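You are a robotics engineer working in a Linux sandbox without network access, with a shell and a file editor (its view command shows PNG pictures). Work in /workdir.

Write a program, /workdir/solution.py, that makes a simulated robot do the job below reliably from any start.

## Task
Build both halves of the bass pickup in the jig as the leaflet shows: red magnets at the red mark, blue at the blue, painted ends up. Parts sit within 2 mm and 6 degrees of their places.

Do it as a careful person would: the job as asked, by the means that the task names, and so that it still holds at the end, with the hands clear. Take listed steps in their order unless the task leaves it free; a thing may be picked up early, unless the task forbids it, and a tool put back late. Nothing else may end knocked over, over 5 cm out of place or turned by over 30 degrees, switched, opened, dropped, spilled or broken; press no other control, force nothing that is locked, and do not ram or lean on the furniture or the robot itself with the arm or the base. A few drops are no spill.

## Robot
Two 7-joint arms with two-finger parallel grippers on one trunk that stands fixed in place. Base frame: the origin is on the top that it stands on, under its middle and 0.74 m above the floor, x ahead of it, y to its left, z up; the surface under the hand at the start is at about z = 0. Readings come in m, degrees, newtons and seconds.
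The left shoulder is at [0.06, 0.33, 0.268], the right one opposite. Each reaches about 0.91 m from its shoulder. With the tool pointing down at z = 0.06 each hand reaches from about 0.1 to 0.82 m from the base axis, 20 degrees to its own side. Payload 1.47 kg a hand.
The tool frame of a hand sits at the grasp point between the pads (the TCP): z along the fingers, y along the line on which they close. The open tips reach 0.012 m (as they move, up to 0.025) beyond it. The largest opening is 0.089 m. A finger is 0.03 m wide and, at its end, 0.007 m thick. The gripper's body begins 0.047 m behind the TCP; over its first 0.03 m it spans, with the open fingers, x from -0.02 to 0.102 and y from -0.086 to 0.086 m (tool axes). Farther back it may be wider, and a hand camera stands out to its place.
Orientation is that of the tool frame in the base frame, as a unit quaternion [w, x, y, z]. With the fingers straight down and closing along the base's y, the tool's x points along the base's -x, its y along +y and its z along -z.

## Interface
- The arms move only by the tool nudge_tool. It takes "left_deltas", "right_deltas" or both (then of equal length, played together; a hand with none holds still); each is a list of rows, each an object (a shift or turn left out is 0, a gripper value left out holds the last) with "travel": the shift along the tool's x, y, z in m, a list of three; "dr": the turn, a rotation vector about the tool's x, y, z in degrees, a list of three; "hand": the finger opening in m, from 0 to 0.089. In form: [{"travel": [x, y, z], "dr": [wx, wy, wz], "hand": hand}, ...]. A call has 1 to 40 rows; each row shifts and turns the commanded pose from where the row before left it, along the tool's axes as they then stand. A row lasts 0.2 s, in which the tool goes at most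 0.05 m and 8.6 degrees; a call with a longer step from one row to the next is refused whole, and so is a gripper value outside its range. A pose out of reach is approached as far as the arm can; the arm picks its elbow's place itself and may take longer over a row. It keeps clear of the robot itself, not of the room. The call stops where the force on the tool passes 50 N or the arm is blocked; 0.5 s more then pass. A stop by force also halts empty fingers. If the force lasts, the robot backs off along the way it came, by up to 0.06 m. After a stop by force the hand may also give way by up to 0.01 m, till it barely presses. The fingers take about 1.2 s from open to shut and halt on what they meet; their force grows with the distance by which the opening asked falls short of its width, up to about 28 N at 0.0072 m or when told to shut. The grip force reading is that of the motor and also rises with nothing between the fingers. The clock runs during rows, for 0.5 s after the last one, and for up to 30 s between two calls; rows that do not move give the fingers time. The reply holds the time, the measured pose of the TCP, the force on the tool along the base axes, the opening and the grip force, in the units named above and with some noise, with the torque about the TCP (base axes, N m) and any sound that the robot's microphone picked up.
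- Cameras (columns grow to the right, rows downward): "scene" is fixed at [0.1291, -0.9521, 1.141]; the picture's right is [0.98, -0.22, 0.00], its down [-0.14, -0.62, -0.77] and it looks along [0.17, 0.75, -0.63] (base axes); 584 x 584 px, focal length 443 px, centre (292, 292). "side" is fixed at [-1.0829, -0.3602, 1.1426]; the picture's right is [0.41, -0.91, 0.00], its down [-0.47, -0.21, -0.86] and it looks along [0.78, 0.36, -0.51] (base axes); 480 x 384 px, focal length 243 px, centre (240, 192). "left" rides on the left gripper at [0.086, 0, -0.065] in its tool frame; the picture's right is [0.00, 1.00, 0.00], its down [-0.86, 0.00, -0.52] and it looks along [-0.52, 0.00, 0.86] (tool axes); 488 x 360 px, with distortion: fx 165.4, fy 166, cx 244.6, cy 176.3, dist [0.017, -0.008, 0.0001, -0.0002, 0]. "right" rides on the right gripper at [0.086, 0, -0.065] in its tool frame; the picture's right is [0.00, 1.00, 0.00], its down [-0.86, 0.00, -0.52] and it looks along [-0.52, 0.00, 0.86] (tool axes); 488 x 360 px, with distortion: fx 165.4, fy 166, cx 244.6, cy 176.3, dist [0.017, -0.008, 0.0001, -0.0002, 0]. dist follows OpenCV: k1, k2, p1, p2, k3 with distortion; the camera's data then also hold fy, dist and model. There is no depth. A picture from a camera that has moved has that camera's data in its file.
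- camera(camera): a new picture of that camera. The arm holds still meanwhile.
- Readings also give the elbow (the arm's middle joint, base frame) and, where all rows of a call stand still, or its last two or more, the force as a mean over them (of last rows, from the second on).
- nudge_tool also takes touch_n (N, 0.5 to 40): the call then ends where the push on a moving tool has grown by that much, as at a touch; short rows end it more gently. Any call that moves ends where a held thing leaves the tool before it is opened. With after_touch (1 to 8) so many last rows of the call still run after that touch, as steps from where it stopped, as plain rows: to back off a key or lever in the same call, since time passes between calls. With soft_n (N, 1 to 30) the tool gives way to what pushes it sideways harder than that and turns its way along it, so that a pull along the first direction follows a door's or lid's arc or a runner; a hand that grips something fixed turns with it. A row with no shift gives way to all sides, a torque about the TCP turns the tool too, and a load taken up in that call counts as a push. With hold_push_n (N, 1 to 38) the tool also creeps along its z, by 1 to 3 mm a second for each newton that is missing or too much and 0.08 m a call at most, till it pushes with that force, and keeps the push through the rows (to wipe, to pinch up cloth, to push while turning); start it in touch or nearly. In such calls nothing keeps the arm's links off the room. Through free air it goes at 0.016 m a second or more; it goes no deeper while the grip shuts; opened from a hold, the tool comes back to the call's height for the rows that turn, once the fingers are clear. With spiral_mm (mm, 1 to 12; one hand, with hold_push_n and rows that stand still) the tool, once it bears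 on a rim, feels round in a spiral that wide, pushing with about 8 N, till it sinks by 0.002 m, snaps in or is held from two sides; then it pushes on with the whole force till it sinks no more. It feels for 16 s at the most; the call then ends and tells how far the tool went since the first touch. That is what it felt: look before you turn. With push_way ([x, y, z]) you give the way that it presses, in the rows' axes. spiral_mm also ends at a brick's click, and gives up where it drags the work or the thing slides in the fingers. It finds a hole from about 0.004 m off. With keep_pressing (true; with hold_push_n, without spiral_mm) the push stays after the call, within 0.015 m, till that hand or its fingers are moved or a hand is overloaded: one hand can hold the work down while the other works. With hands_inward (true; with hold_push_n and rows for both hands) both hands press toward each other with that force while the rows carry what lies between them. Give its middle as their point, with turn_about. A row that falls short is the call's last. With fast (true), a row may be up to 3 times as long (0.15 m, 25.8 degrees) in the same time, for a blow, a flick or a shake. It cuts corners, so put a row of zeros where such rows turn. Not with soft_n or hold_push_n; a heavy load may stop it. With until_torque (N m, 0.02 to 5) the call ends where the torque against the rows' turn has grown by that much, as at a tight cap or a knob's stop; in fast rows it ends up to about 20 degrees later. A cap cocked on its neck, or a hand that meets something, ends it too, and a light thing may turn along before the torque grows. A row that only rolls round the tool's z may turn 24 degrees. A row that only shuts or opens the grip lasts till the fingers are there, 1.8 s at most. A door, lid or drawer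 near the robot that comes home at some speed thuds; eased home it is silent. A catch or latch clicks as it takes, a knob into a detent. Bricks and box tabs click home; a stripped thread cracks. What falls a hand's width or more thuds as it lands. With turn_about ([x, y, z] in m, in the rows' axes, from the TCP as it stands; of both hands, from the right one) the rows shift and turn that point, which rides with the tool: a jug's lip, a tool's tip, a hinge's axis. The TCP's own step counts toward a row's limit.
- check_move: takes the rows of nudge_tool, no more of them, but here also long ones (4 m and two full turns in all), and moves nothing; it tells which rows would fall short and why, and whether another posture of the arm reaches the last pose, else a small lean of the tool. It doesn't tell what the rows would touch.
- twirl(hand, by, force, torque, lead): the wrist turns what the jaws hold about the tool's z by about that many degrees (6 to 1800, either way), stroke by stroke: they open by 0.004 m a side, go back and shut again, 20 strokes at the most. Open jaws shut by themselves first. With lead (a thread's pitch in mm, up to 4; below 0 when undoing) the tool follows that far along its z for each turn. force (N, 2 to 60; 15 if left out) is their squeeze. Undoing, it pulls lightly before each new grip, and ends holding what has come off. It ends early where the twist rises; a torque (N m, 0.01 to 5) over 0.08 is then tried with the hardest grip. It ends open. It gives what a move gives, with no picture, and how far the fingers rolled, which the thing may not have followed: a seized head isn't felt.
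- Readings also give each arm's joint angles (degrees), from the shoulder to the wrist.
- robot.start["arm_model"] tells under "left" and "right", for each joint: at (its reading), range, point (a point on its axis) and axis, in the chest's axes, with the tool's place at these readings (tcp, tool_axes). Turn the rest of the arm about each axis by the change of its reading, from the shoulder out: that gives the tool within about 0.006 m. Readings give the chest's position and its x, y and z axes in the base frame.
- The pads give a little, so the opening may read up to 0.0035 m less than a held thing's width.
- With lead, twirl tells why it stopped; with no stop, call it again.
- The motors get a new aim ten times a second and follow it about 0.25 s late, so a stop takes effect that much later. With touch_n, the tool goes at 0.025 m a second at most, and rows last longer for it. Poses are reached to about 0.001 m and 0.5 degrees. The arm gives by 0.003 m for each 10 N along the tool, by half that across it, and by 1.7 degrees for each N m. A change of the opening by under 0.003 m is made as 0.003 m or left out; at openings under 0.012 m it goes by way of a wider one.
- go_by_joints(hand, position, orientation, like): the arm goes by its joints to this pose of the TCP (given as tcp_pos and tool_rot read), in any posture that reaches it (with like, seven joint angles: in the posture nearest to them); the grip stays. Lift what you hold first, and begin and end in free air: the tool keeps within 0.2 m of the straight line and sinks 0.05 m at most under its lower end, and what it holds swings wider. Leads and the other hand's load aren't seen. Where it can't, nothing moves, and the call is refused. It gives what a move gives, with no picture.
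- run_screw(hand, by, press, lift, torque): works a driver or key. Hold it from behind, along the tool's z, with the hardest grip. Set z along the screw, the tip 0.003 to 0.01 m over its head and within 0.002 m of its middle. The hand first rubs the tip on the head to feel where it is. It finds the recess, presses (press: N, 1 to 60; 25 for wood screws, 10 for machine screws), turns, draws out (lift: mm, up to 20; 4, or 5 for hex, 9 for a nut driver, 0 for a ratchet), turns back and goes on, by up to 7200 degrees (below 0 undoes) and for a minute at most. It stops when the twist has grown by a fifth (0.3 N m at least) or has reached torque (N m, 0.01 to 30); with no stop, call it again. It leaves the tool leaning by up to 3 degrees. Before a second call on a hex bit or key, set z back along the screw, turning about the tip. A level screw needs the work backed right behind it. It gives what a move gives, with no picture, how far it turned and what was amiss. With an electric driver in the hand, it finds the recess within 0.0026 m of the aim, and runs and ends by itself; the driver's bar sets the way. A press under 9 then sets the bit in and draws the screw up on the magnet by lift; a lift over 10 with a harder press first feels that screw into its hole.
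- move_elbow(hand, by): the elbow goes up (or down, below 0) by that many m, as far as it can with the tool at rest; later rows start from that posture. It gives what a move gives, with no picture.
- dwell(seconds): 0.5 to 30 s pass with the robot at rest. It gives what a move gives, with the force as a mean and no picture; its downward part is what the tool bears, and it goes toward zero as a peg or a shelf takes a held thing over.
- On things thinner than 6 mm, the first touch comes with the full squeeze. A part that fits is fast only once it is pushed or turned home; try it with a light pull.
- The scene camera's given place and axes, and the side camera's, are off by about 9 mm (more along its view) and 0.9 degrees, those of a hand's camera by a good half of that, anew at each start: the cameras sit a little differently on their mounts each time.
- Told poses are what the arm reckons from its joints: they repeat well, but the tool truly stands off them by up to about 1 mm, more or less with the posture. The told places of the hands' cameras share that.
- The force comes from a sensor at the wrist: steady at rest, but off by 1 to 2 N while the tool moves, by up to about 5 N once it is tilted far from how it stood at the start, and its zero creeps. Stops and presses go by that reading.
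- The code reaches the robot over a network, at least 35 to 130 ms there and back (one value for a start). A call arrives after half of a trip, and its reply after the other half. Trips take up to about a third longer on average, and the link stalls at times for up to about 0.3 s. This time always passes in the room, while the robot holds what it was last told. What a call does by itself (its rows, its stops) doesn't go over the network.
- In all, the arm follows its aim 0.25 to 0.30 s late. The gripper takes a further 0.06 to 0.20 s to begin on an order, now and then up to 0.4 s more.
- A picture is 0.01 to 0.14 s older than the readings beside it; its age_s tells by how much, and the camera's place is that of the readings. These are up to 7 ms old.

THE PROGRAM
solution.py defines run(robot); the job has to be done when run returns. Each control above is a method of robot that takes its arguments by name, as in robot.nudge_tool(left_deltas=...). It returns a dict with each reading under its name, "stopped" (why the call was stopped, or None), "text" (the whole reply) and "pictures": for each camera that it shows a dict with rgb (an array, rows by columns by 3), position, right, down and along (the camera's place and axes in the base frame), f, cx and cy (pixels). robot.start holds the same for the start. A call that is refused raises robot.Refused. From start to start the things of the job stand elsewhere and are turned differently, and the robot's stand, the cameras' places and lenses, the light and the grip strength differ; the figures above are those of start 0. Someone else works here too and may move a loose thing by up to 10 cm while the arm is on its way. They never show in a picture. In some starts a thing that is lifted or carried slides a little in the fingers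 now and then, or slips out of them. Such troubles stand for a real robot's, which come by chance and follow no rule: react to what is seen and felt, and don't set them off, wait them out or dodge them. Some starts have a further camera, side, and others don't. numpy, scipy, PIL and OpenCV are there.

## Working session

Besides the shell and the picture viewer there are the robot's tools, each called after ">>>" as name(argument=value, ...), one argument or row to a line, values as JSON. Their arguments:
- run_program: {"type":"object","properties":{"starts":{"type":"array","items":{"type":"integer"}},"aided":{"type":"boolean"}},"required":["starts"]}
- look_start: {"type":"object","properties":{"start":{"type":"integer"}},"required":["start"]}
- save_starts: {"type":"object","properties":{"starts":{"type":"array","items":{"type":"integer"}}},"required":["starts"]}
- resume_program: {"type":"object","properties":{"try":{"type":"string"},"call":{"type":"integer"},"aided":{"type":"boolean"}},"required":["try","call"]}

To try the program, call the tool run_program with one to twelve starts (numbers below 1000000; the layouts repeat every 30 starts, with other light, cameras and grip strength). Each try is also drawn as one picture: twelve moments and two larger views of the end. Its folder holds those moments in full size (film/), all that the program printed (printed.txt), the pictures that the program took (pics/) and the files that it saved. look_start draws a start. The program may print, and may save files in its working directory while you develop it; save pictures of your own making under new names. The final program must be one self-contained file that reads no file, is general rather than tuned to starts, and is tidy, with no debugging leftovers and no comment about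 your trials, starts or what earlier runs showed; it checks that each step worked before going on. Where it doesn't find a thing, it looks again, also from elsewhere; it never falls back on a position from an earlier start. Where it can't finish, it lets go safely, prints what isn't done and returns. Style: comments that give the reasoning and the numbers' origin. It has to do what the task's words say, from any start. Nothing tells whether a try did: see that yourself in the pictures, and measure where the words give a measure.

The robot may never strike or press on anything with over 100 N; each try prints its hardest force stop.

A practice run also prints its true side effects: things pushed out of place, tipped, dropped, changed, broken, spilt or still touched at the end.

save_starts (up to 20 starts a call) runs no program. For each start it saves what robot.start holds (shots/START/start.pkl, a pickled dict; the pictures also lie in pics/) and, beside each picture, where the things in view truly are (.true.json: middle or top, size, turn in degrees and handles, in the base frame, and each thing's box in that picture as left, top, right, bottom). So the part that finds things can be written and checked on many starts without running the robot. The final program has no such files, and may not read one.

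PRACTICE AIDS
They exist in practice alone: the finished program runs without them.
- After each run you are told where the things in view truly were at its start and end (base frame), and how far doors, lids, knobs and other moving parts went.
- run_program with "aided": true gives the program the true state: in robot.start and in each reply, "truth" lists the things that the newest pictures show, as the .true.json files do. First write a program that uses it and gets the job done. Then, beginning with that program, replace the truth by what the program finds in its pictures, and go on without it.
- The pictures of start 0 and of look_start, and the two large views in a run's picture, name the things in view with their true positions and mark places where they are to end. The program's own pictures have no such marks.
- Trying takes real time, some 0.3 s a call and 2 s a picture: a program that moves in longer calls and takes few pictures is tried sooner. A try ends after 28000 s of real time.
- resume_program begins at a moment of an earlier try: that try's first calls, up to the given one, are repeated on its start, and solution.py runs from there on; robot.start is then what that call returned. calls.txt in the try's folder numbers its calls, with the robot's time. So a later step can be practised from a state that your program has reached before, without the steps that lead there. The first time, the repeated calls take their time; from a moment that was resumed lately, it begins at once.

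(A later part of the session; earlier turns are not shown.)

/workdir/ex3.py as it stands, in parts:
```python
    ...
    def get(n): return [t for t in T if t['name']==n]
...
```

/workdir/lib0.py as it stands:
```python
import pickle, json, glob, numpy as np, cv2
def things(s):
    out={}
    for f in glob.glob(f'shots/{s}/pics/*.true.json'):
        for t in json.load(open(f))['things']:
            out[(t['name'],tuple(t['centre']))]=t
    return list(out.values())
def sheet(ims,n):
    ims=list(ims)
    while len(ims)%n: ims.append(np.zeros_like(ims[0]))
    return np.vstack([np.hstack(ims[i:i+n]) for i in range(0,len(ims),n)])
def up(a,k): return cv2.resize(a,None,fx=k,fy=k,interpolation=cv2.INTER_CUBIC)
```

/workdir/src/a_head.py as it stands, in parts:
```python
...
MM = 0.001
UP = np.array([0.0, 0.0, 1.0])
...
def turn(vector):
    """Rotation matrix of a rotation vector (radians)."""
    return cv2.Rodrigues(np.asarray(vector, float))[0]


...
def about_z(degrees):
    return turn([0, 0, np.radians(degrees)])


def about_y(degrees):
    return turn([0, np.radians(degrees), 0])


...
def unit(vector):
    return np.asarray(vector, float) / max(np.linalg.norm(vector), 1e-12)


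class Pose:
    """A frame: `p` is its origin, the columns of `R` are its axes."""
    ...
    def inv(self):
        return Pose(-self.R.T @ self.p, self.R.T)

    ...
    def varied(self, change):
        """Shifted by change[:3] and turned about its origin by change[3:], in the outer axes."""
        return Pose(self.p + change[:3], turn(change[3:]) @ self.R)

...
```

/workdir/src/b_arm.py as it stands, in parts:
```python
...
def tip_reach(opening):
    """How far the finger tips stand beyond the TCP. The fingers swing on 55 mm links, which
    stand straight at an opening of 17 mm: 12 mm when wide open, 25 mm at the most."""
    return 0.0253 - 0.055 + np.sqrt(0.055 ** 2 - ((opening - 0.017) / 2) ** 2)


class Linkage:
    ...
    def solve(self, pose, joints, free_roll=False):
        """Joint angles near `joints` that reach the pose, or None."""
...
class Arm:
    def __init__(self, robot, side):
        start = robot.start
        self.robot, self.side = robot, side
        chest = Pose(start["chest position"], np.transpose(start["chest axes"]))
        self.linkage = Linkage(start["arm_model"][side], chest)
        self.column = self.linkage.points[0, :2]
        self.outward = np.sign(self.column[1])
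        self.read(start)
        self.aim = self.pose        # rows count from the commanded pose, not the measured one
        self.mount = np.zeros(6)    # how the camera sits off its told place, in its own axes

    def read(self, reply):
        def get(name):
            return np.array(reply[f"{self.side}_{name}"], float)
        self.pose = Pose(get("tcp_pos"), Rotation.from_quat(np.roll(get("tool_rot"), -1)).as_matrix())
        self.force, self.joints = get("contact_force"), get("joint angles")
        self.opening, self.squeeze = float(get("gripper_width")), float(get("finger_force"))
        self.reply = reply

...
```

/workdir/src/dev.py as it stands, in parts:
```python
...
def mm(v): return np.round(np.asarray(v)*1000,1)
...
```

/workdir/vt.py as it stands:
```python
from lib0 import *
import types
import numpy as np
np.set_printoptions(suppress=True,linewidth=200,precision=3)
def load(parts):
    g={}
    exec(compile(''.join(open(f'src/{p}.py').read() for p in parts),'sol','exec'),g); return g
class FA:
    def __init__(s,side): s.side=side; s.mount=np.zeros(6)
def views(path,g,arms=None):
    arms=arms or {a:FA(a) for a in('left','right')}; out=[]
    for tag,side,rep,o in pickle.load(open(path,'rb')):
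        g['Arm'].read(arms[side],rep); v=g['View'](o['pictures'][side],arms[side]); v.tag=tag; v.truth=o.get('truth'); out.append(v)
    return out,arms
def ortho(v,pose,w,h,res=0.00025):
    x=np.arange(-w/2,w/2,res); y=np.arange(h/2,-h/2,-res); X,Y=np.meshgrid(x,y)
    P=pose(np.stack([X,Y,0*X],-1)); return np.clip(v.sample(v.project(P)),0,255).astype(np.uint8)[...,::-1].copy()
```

View /workdir/v/a.png

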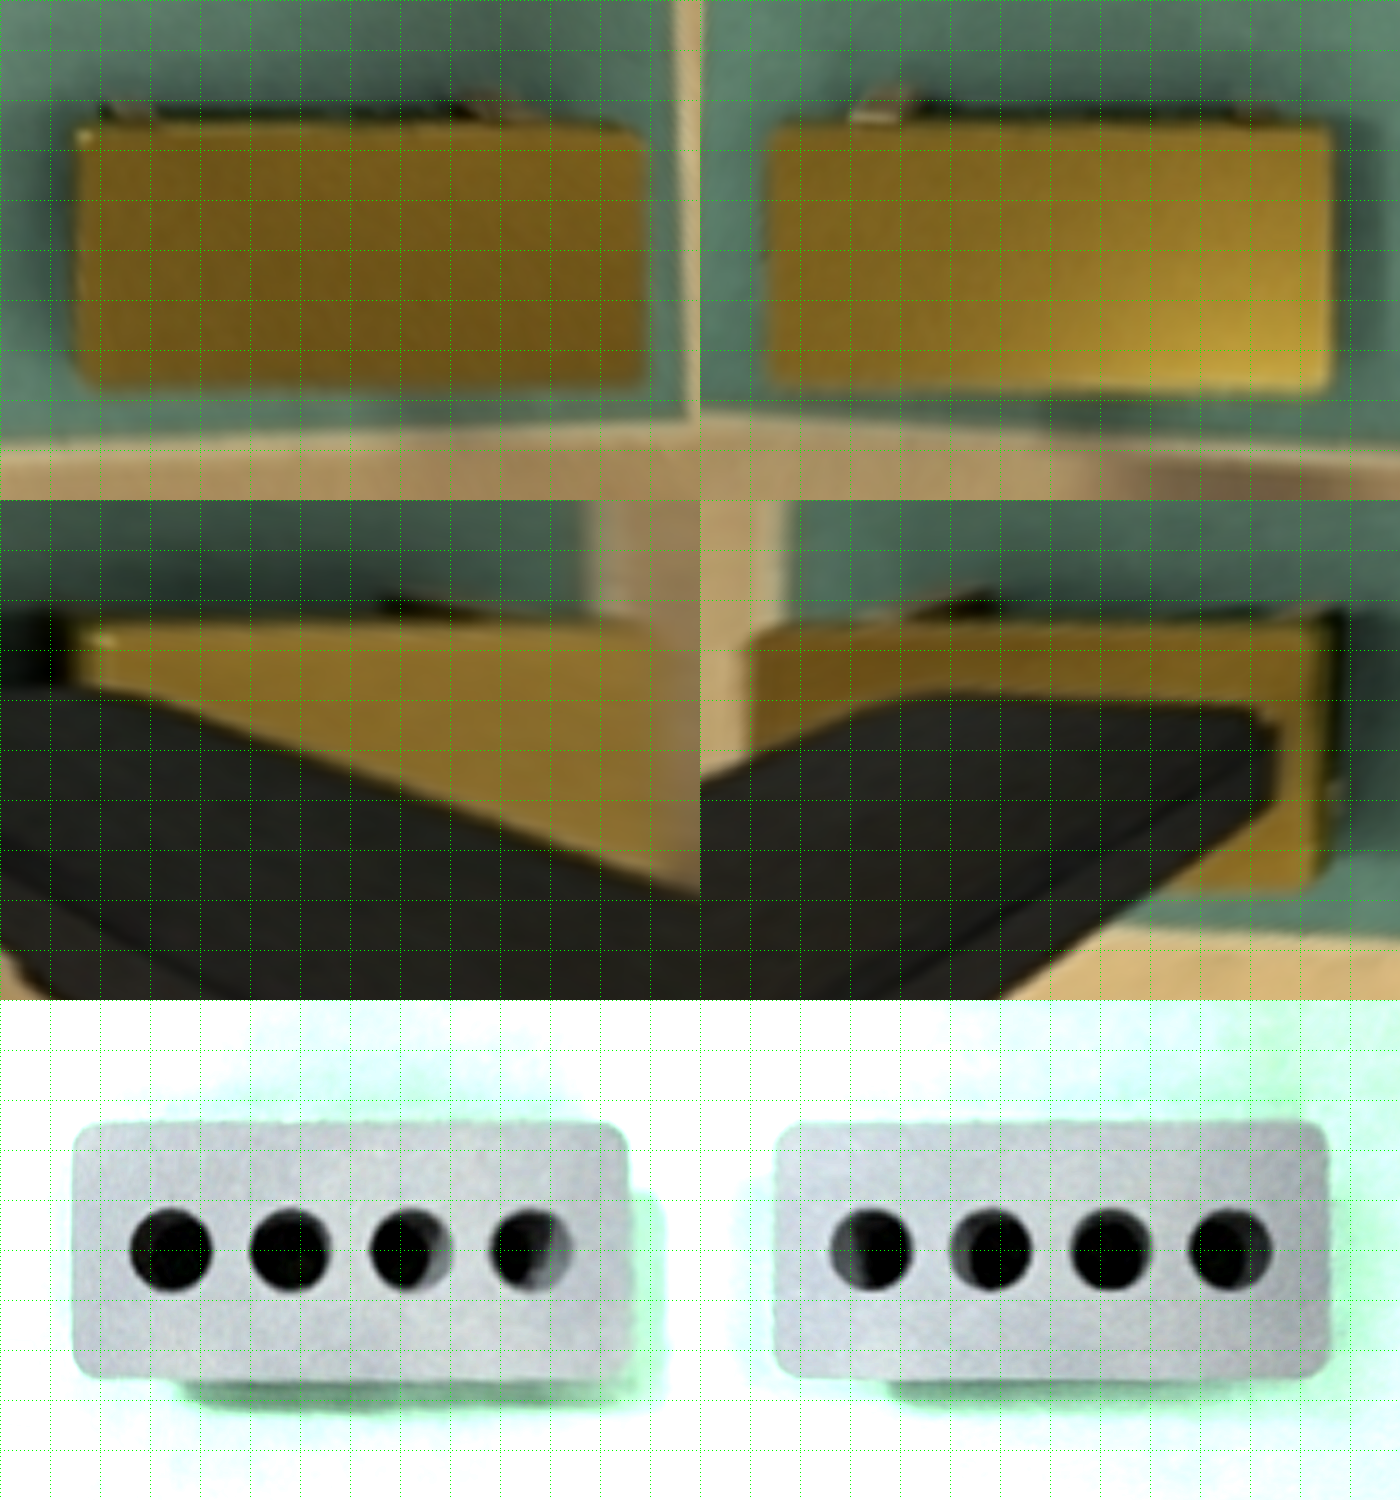

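View /workdir/v/b.png

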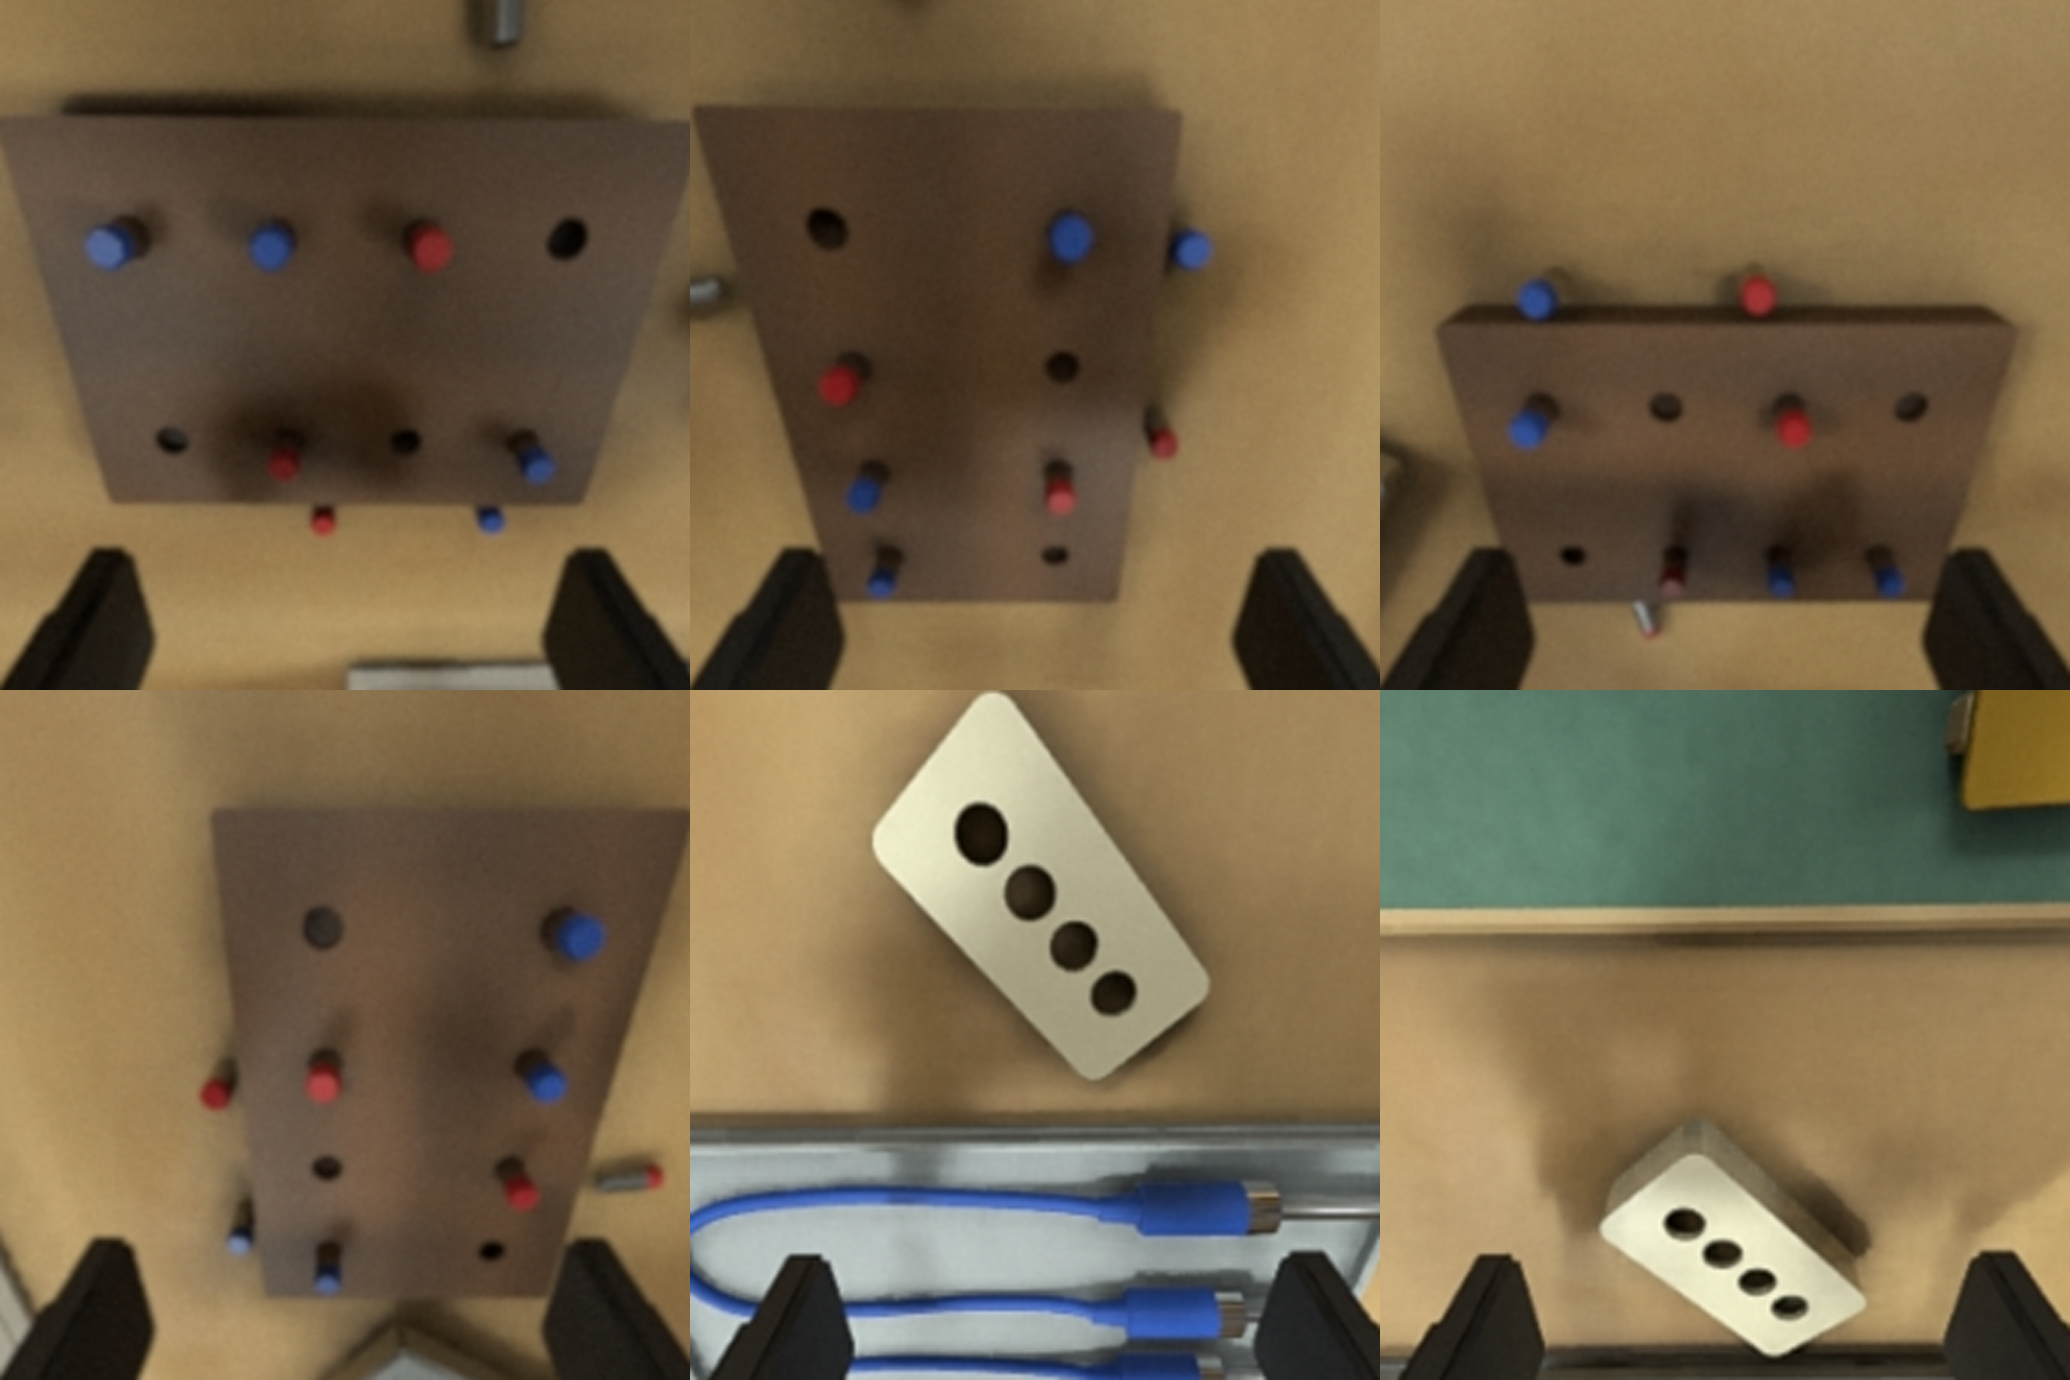

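```bash
cd /workdir; cat > src/c_view.py <<'E'

# --------------------------------------------------------------------------- pictures

class View:
    """One picture of a hand's camera, with the geometry that goes with it."""

    def __init__(self, picture, arm):
        self.arm, self.tool, self.opening = arm, arm.pose, arm.opening
        self.rgb = picture["rgb"].astype(np.float32)
        self.focal = np.array([picture["f"], picture.get("fy", picture["f"])])
        self.centre = np.array([picture["cx"], picture["cy"]])
        self.dist = np.array(picture.get("dist", np.zeros(5)))
        u, _, vt = np.linalg.svd(np.transpose([picture[k] for k in ("right", "down", "along")]))
        self.told = Pose(picture["position"], u @ vt)

    def camera(self, mount=None):
        return self.told.varied(self.arm.mount if mount is None else mount)

    def project(self, points, mount=None):
        camera = self.camera(mount)
        local = (np.asarray(points) - camera.p) @ camera.R
        flat = np.clip(local[..., :2] / np.maximum(local[..., 2:], 1e-4), -2.2, 2.2)
        x, y = flat[..., 0], flat[..., 1]
        k1, k2, p1, p2, k3 = self.dist
        r2 = np.minimum(x * x + y * y, 4.0)
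        radial = 1 + r2 * (k1 + r2 * (k2 + r2 * k3))
        bent = np.stack([x * radial + 2 * p1 * x * y + p2 * (r2 + 2 * x * x),
                         y * radial + 2 * p2 * x * y + p1 * (r2 + 2 * y * y)], -1)
        return bent * self.focal + self.centre

    def rays(self, pixels):
        matrix = np.diag([*self.focal, 1.0])
        matrix[:2, 2] = self.centre
        flat = cv2.undistortPoints(np.reshape(pixels, (-1, 1, 2)).astype(float), matrix, self.dist)
        return np.c_[flat[:, 0], np.ones(len(flat))] @ self.camera().R.T

    def on_level(self, pixels, z):
        """Where the pixels' rays meet the level z."""
        origin, rays = self.camera().p, self.rays(pixels)
        return origin + rays * ((z - origin[2]) / np.minimum(rays[:, 2:], -1e-6))

    def sample(self, pixels, image=None):
        image = self.rgb if image is None else image
        grid = np.asarray(pixels, np.float32).reshape(-1, pixels.shape[-2], 2)
        values = cv2.remap(image, grid, None, cv2.INTER_CUBIC, borderMode=cv2.BORDER_REPLICATE)
        return values.reshape(pixels.shape[:-1] + image.shape[2:])

    def sees(self, points):
        """Which points lie in the picture and are not hidden by the hand itself."""
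        pixels = self.project(points)
        height, width = self.rgb.shape[:2]
        seen = (pixels.min(-1) > 4) & (pixels[..., 0] < width - 5) & (pixels[..., 1] < height - 45)
        to_tool = self.tool.inv()
        eye = to_tool(self.camera().p)
        way = to_tool(points) - eye
        way[abs(way) < 1e-9] = 1e-9
        half, tip = self.opening / 2, tip_reach(self.opening)
        for side in (1, -1):    # each finger is a box, and so is the knuckle behind it
            for outer, end in ((half + 0.011, tip + 0.5 * MM), (half + 0.045, tip - 0.036)):
                a = (np.array([-0.0158, side * (half + 0.3 * MM), -0.06]) - eye) / way
                b = (np.array([0.0158, side * outer, end]) - eye) / way
                enter, leave = np.minimum(a, b).max(-1), np.maximum(a, b).min(-1)
                seen &= (enter > leave) | (enter > 1)
        return seen


# --------------------------------------------------------------------------- fitting outlines

# Colour keys: the weights for red, green and blue under which a shape is brighter than
# what lies around it. ANY takes an edge between any two colours.
ANY = np.zeros(3)
DARK = -np.ones(3) / np.sqrt(3)
PAINT = {"red": unit([1.0, -1.45, 0.45]), "blue": unit([0.35, -1.35, 1.0])}


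def edges(points, tangents, inside, key):
    """Samples of an outline, one to a row: place, direction, a point inside, colour key."""
    points = np.asarray(points, float)
    return np.hstack([np.broadcast_to(part, points.shape) for part in (points, tangents, inside, key)])


def oblong(length, width, key, middle=(0, 0, 0), corner=3 * MM):
    """The straight sides of a level rectangle, sampled every 2.5 mm."""
    sides = []
    for along, across, span, reach in ((0, 1, length, width), (1, 0, width, length)):
        steps = np.linspace(corner - span / 2, span / 2 - corner, int(span / 0.0025) - 1)
        for sign in (1, -1):
            points = np.outer(steps, np.eye(3)[along]) + np.eye(3)[across] * sign * reach / 2
            sides.append(edges(points + middle, np.eye(3)[along], middle, key))
    return np.vstack(sides)


def arc(middle, radius, key, start=0.0, span=2 * np.pi, count=16, inside=None):
    angle = start + span * (np.arange(count) + 0.5) / count
    cos, sin = np.cos(angle), np.sin(angle)
    return edges(np.c_[cos, sin, 0 * cos] * radius + middle, np.c_[-sin, cos, 0 * cos],
                 middle if inside is None else inside, key)


def find_edges(view, pose, outline, reach):
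    """For each visible sample: its place, the edge pixel found within `reach` px across the
    outline, the direction across, and whether there was an edge at all."""
    outline = outline[view.sees(pose(outline[:, :3]))]
    points, keys = outline[:, :3], outline[:, 9:]
    if not len(points):
        return points, np.zeros((0, 2)), np.zeros((0, 2)), np.zeros(0, bool)
    pixels = view.project(pose(points))
    along = view.project(pose(points + outline[:, 3:6] * 1e-4)) - pixels
    along /= np.maximum(np.linalg.norm(along, axis=1, keepdims=True), 1e-9)
    across = along[:, ::-1] * [1, -1]
    across *= np.sign(((pixels - view.project(pose(outline[:, 6:9]))) * across).sum(1))[:, None]
    steps = np.arange(-reach - 1, reach + 1.01, 0.25)
    lines = pixels[:, None] + across[:, None] * steps[:, None]
    profile = sum(view.sample(lines + k * along[:, None]) for k in (-0.7, 0, 0.7)) / 3
    slope = ndimage.gaussian_filter1d(profile, 2.0, axis=1, order=1) * 4
    strength = np.where(keys.any(1)[:, None], -(slope * keys[:, None]).sum(2),
                        np.linalg.norm(slope, axis=2))
    peaks = (strength == ndimage.maximum_filter1d(strength, 3, axis=1)) & (abs(steps) <= reach)
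    best = np.clip((strength * peaks * np.exp(-(steps / reach) ** 2)).argmax(1), 1, len(steps) - 2)
    rows = np.arange(len(points))
    a, b, c = (strength[rows, best + k] for k in (-1, 0, 1))
    offset = steps[best] + 0.125 * np.clip((a - c) / np.minimum(a - 2 * b + c, -1e-9), -1, 1)
    found = peaks[rows, best] & (b > 2.5)       # grain alone gives up to 2 levels a pixel
    return points, pixels + across * offset[:, None], across, found


def leeway(x=0.0, y=0.0, z=0.0, roll=0.0, pitch=0.0, yaw=0.0):
    """How far a pose may be off along and about its own axes, in mm and degrees."""
    return np.maximum(np.r_[np.array([x, y, z]) * MM, np.radians([roll, pitch, yaw])], 1e-7)


MOUNT_LEEWAY = leeway(6, 6, 6, 0.6, 0.6, 0.6)   # the makers' figures for a hand's camera


def fit(views, shape, guess, loose, reaches=(4, 2.5, 1.5, 1.5), calibrate=False):
    """The pose at which a shape's outline lies best on the edges in the views.

    `shape(eye)` gives the outline as seen from a point in its own frame. With `calibrate`
    the camera's mount is solved for, too. The pose gets a `match`: the share of the visible
    outline that lies within 0.8 px of an edge, and `seen`: the share that is visible."""
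    arm = views[0].arm
    scale = np.r_[loose, MOUNT_LEEWAY] if calibrate else loose
    state = np.r_[np.zeros(6), arm.mount / MOUNT_LEEWAY] if calibrate else np.zeros(6)

    def misfit(state, pairs):
        pose = guess.varied(state[:6] * loose)
        mount = state[6:] * MOUNT_LEEWAY if calibrate else None
        return np.concatenate([((view.project(pose(points), mount) - pixels) * across).sum(1)
                               for view, (points, pixels, across, _) in zip(views, pairs)])

    for reach in reaches:
        pose = guess.varied(state[:6] * loose)
        outlines = [shape(pose.inv()(view.camera().p)) for view in views]
        pairs = [find_edges(view, pose, outline, reach) for view, outline in zip(views, outlines)]
        found = np.concatenate([pair[3] for pair in pairs])
        error = misfit(state, pairs)
        slopes = np.transpose([(misfit(state + step * 1e-6 / scale, pairs) - error) * size / 1e-6
                               for step, size in zip(np.eye(len(state)), scale)])
        change = np.zeros(len(state))
        for tolerance in np.geomspace(reach, max(0.35, reach / 5), 5):
            # Stray edges weigh little. Neighbouring samples share their errors, so each
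            # counts as good to 0.6 px only, though it scatters by 0.2.
            weight = found / (1 + ((error + slopes @ change) / tolerance) ** 2) / 0.6 ** 2
            change = -np.linalg.solve(slopes.T @ (slopes * weight[:, None]) + np.eye(len(state)),
                                      slopes.T @ (error * weight) + state)
        state = state + change
        if calibrate:
            arm.mount = state[6:] * MOUNT_LEEWAY
    pose = guess.varied(state[:6] * loose)
    pose.match = np.sum(found & (abs(misfit(state, pairs)) < 0.8)) / max(len(found), 1)
    pose.seen = len(found) / sum(map(len, outlines))
    return pose


# --------------------------------------------------------------------------- the things
# Sizes in m, measured by triangulation. A thing's frame has its origin in the middle of its
# top face (for a magnet: of its painted end), z up and x along its length.

JIG_TOP = 0.018
NEST = {"red": np.array([-0.040, 0.022, 0]), "blue": np.array([0.040, -0.022, 0])}
MARK = {"red": np.array([-0.040, 0.051, 0]), "blue": np.array([0.040, -0.051, 0])}
NEST_WALL = 0.005
SIZE = {"plate": (0.056, 0.026, 0.002), "coil": (0.056, 0.026, 0.016), "cover": (0.061, 0.031, 0.014)}
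HOLES = np.outer([-0.018, -0.006, 0.006, 0.018], [1, 0, 0])
MAGNET_LENGTH, MAGNET_RADIUS, MAGNET_PAINT = 0.020, 0.0039, 0.005

OUTLINE = {
    "jig": np.vstack([oblong(0.062, 0.014, PAINT[c], MARK[c] + 0.3 * MM * UP, 1.5 * MM) for c in MARK]),
    "plate": oblong(0.0555, 0.0256, ANY),       # its edges are rounded off a little
    "coil": np.vstack([oblong(0.056, 0.026, ANY), *(arc(h, 0.0041, DARK) for h in HOLES)]),
    "cover": np.vstack([oblong(0.061, 0.031, ANY), *(arc(h, 0.0044, DARK) for h in HOLES)]),
}


def flat_shape(kind):
    return lambda eye: OUTLINE[kind]


def magnet_shape(colour, body=False):
    """The outline of a magnet's painted end and, with `body`, of its bare steel too."""
    def shape(eye):
        facing = np.arctan2(eye[1], eye[0])
        near, far = facing - np.pi / 2, facing + np.pi / 2
        cap, key = -UP * MAGNET_PAINT / 2, PAINT[colour]
        parts = [arc(0 * UP, MAGNET_RADIUS, key, far if eye[2] > 0 else near, np.pi, 10, cap),
                 arc(-UP * MAGNET_PAINT, MAGNET_RADIUS, key, near, np.pi, 10, cap)]
        for side in (near, far):
            rim = np.array([np.cos(side), np.sin(side), 0]) * MAGNET_RADIUS
            parts.append(edges(rim - np.outer([0.2, 0.5, 0.8], UP * MAGNET_PAINT), UP, cap, key))
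            if body:
                parts.append(edges(rim - np.outer(np.linspace(0.35, 0.95, 8), UP * MAGNET_LENGTH), UP, cap, ANY))
        if body:
            parts.append(arc(-UP * MAGNET_LENGTH, MAGNET_RADIUS, ANY,
                             far if eye[2] < -MAGNET_LENGTH else near, np.pi, 6, cap))
        return np.vstack(parts)
    return shape

E
python3 - <<'E'
import re
s=open('/workdir/src/a_head.py').read()
s=s.replace('''        """Shifted by change[:3] and turned about its origin by change[3:], in the outer axes."""
        return Pose(self.p + change[:3], turn(change[3:]) @ self.R)''','''        """Shifted by change[:3] and turned by change[3:], along and about its own axes."""
        return self @ Pose(change[:3], turn(change[3:]))''')
open('/workdir/src/a_head.py','w').write(s)
E
cat >> vt.py <<'E'
def draw(v,items,k=4,box=None,gain=1):
    im=up(np.clip(v.rgb*gain,0,255).astype(np.uint8)[...,::-1],k)
    for pose,shape in items:
        o=shape(pose.inv()(v.camera().p)); P=pose(o[:,:3]); vis=v.sees(P)
        for u,s in zip(v.project(P),vis):
            cv2.circle(im,tuple(np.round(((u+.5)*k-.5)*8).astype(int)),8,(0,255,0) if s else (255,0,255),-1,cv2.LINE_AA,3)
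    if box is not None: im=im[box[1]*k:box[3]*k,box[0]*k:box[2]*k]
    return im
E
python3 - <<'E'
from vt import *
import time
G=load(['a_head','b_arm','c_view']); globals().update(G)
V,arms=views('runs/008_start1/log.pkl',G)
vs=[v for v in V if v.tag=='jig']
for sel in ([0,1,2,3,4,5,6,7,8,9,10,11],[0,4,8],[1,5,9],[2,3,6,7],[2,6],[3,7]):
    arms['left'].mount=np.zeros(6); t=time.time()
    J=fit([vs[i] for i in sel],flat_shape('jig'),Pose([.221,-.093,.018],about_z(-36)),leeway(20,20,0,0,0,10),(10,8,5,3,2,1.5,1.5),True)
    print(sel,J.p*1000,J.yaw,J.match,J.seen,arms['left'].mount[:3]*1000,np.degrees(arms['left'].mount[3:]),time.time()-t)
fit(vs,flat_shape('jig'),J,leeway(20,20,0,0,0,10),(3,2,1.5,1.5),True)
for v in vs:
    K=fit([v],flat_shape('jig'),J,leeway(20,20,0,0,0,10)); print((K.p-J.p)*1000,round(K.yaw-J.yaw,2),K.match,K.seen)
C=Pose([.272,.154,.024],about_z(-90))
for v in [v for v in V if v.tag=='coil']:
    K=fit([v],flat_shape('coil'),C,leeway(5,5,0,0,0,10)); K2=fit([v],flat_shape('coil'),C,leeway(5,5,5,10,10,10));print(K.p*1000,round(K.yaw,2),K.match,K2.p*1000,K2.tilt)
vs=[v for v in V if v.tag=='stand']
arms['right'].mount=np.zeros(6)
M=[('blue',[.286,-.252,.032]),('red',[.234,-.284,.032]),('red',[.286,-.316,.032]),('blue',[.234,-.316,.032]),('red',[.315,-.307,.02])]
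for c,p in M*2: K=fit(vs,magnet_shape(c),Pose(p),leeway(1,1,0),(6,4,2,1.5),True)
print(arms['right'].mount)
it=[]
for c,p in M:
    K=fit(vs,magnet_shape(c),Pose(p),leeway(3,3,3),(3,2,1.5)); print(K.p*1000,K.match); it.append((K,magnet_shape(c)))
K=fit(vs,magnet_shape('red',True),Pose([.18,-.271,.004],about_z(188)@about_y(90)),leeway(0,4,4,15,0,0),(4,3,2,1.5)); print(K.p*1000,K.match); it.append((K,magnet_shape('red',True)))
cv2.imwrite('v/a.png',sheet([draw(v,it,4,(130,30,360,230)) for v in vs],2))
E
```

```text
[0, 1, 2, 3, 4, 5, 6, 7, 8, 9, 10, 11] [221.646 -93.087  18.   ] -36.248346616091766 0.9960380348652932 0.9737654320987654 [-3.336 -2.456  4.656] [-0.37  -0.153  0.451] 0.14494967460632324
[0, 4, 8] [221.616 -93.075  18.   ] -35.85488580222626 1.0 0.9598765432098766 [-3.698 -1.513  4.895] [-0.067  0.09   0.084] 0.03749561309814453
[1, 5, 9] [221.659 -92.961  18.   ] -35.82637389324529 0.9969135802469136 1.0 [-3.568 -2.146  4.656] [-0.249  0.014  0.051] 0.037940263748168945
[2, 3, 6, 7] [221.663 -93.045  18.   ] -36.57953906528626 1.0 0.9699074074074074 [-2.91  -2.62   4.693] [-0.451 -0.379  0.712] 0.04989910125732422
[2, 6] [221.653 -93.063  18.   ] -35.85704907677296 1.0 0.9398148148148148 [-3.779 -1.548  4.862] [-0.114  0.12   0.103] 0.025915861129760742
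[3, 7] [221.691 -93.103  18.   ] -35.81763279532129 1.0 1.0 [-3.53  -2.194  4.633] [-0.268 -0.109 -0.015] 0.026369571685791016
[ 0.    -0.046 -0.   ] -0.45 1.0 0.8796296296296297
[-0.244  0.051  0.   ] -0.47 1.0 1.0
[-0.187 -0.009 -0.   ] -0.39 1.0 1.0
[0.005 0.189 0.   ] -0.52 1.0 1.0
[-0.244  0.09   0.   ] -0.5 1.0 1.0
[-0.184  0.287 -0.   ] -0.49 1.0 1.0
[ 0.076 -0.053  0.   ] -0.5 1.0 0.8796296296296297
[-0.101 -0.036 -0.   ] -0.39 1.0 1.0
[ 0.003  0.03  -0.   ] -0.44 1.0 1.0
[0.204 0.104 0.   ] -0.48 1.0 1.0
[ 0.106 -0.241 -0.   ] -0.47 1.0 1.0
[ 0.313 -0.239 -0.   ] -0.39 1.0 0.9259259259259259
[272.745 153.727  24.   ] -89.82 0.9838709677419355 [272.746 153.734  24.167] 0.5735237257917531
[272.415 154.014  24.   ] -89.87 1.0 [272.405 154.027  24.014] 0.4908547215154528
[272.378 154.     24.   ] -89.71 1.0 [272.395 154.006  23.788] 0.45177104819621977
[272.32 153.77  24.  ] -89.79 0.9758064516129032 [272.359 153.749  23.972] 0.3677186885362473
[272.094 153.605  24.   ] -89.87 0.9919354838709677 [272.082 153.603  23.835] 0.3912127964235481
[272.315 153.689  24.   ] -89.83 0.9838709677419355 [272.302 154.114  23.579] 0.31215546552184836
[272.524 153.396  24.   ] -89.83 0.9919354838709677 [272.513 153.394  23.91 ] 0.8177329094500955
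[272.438 153.791  24.   ] -89.81 0.9919354838709677 [272.214 153.774  23.782] 0.15717698688203227
[-0.001  0.001 -0.011 -0.004  0.003  0.001]
[ 286.622 -247.708   33.044] 0.7403846153846154
[ 230.297 -281.998   33.183] 0.8846153846153846
[ 286.584 -317.196   32.995] 0.9326923076923077
[ 230.09  -316.59    33.136] 0.9038461538461539
[ 317.689 -307.735   19.921] 0.7403846153846154
[ 180.462 -272.366    4.   ] 0.23958333333333334
```

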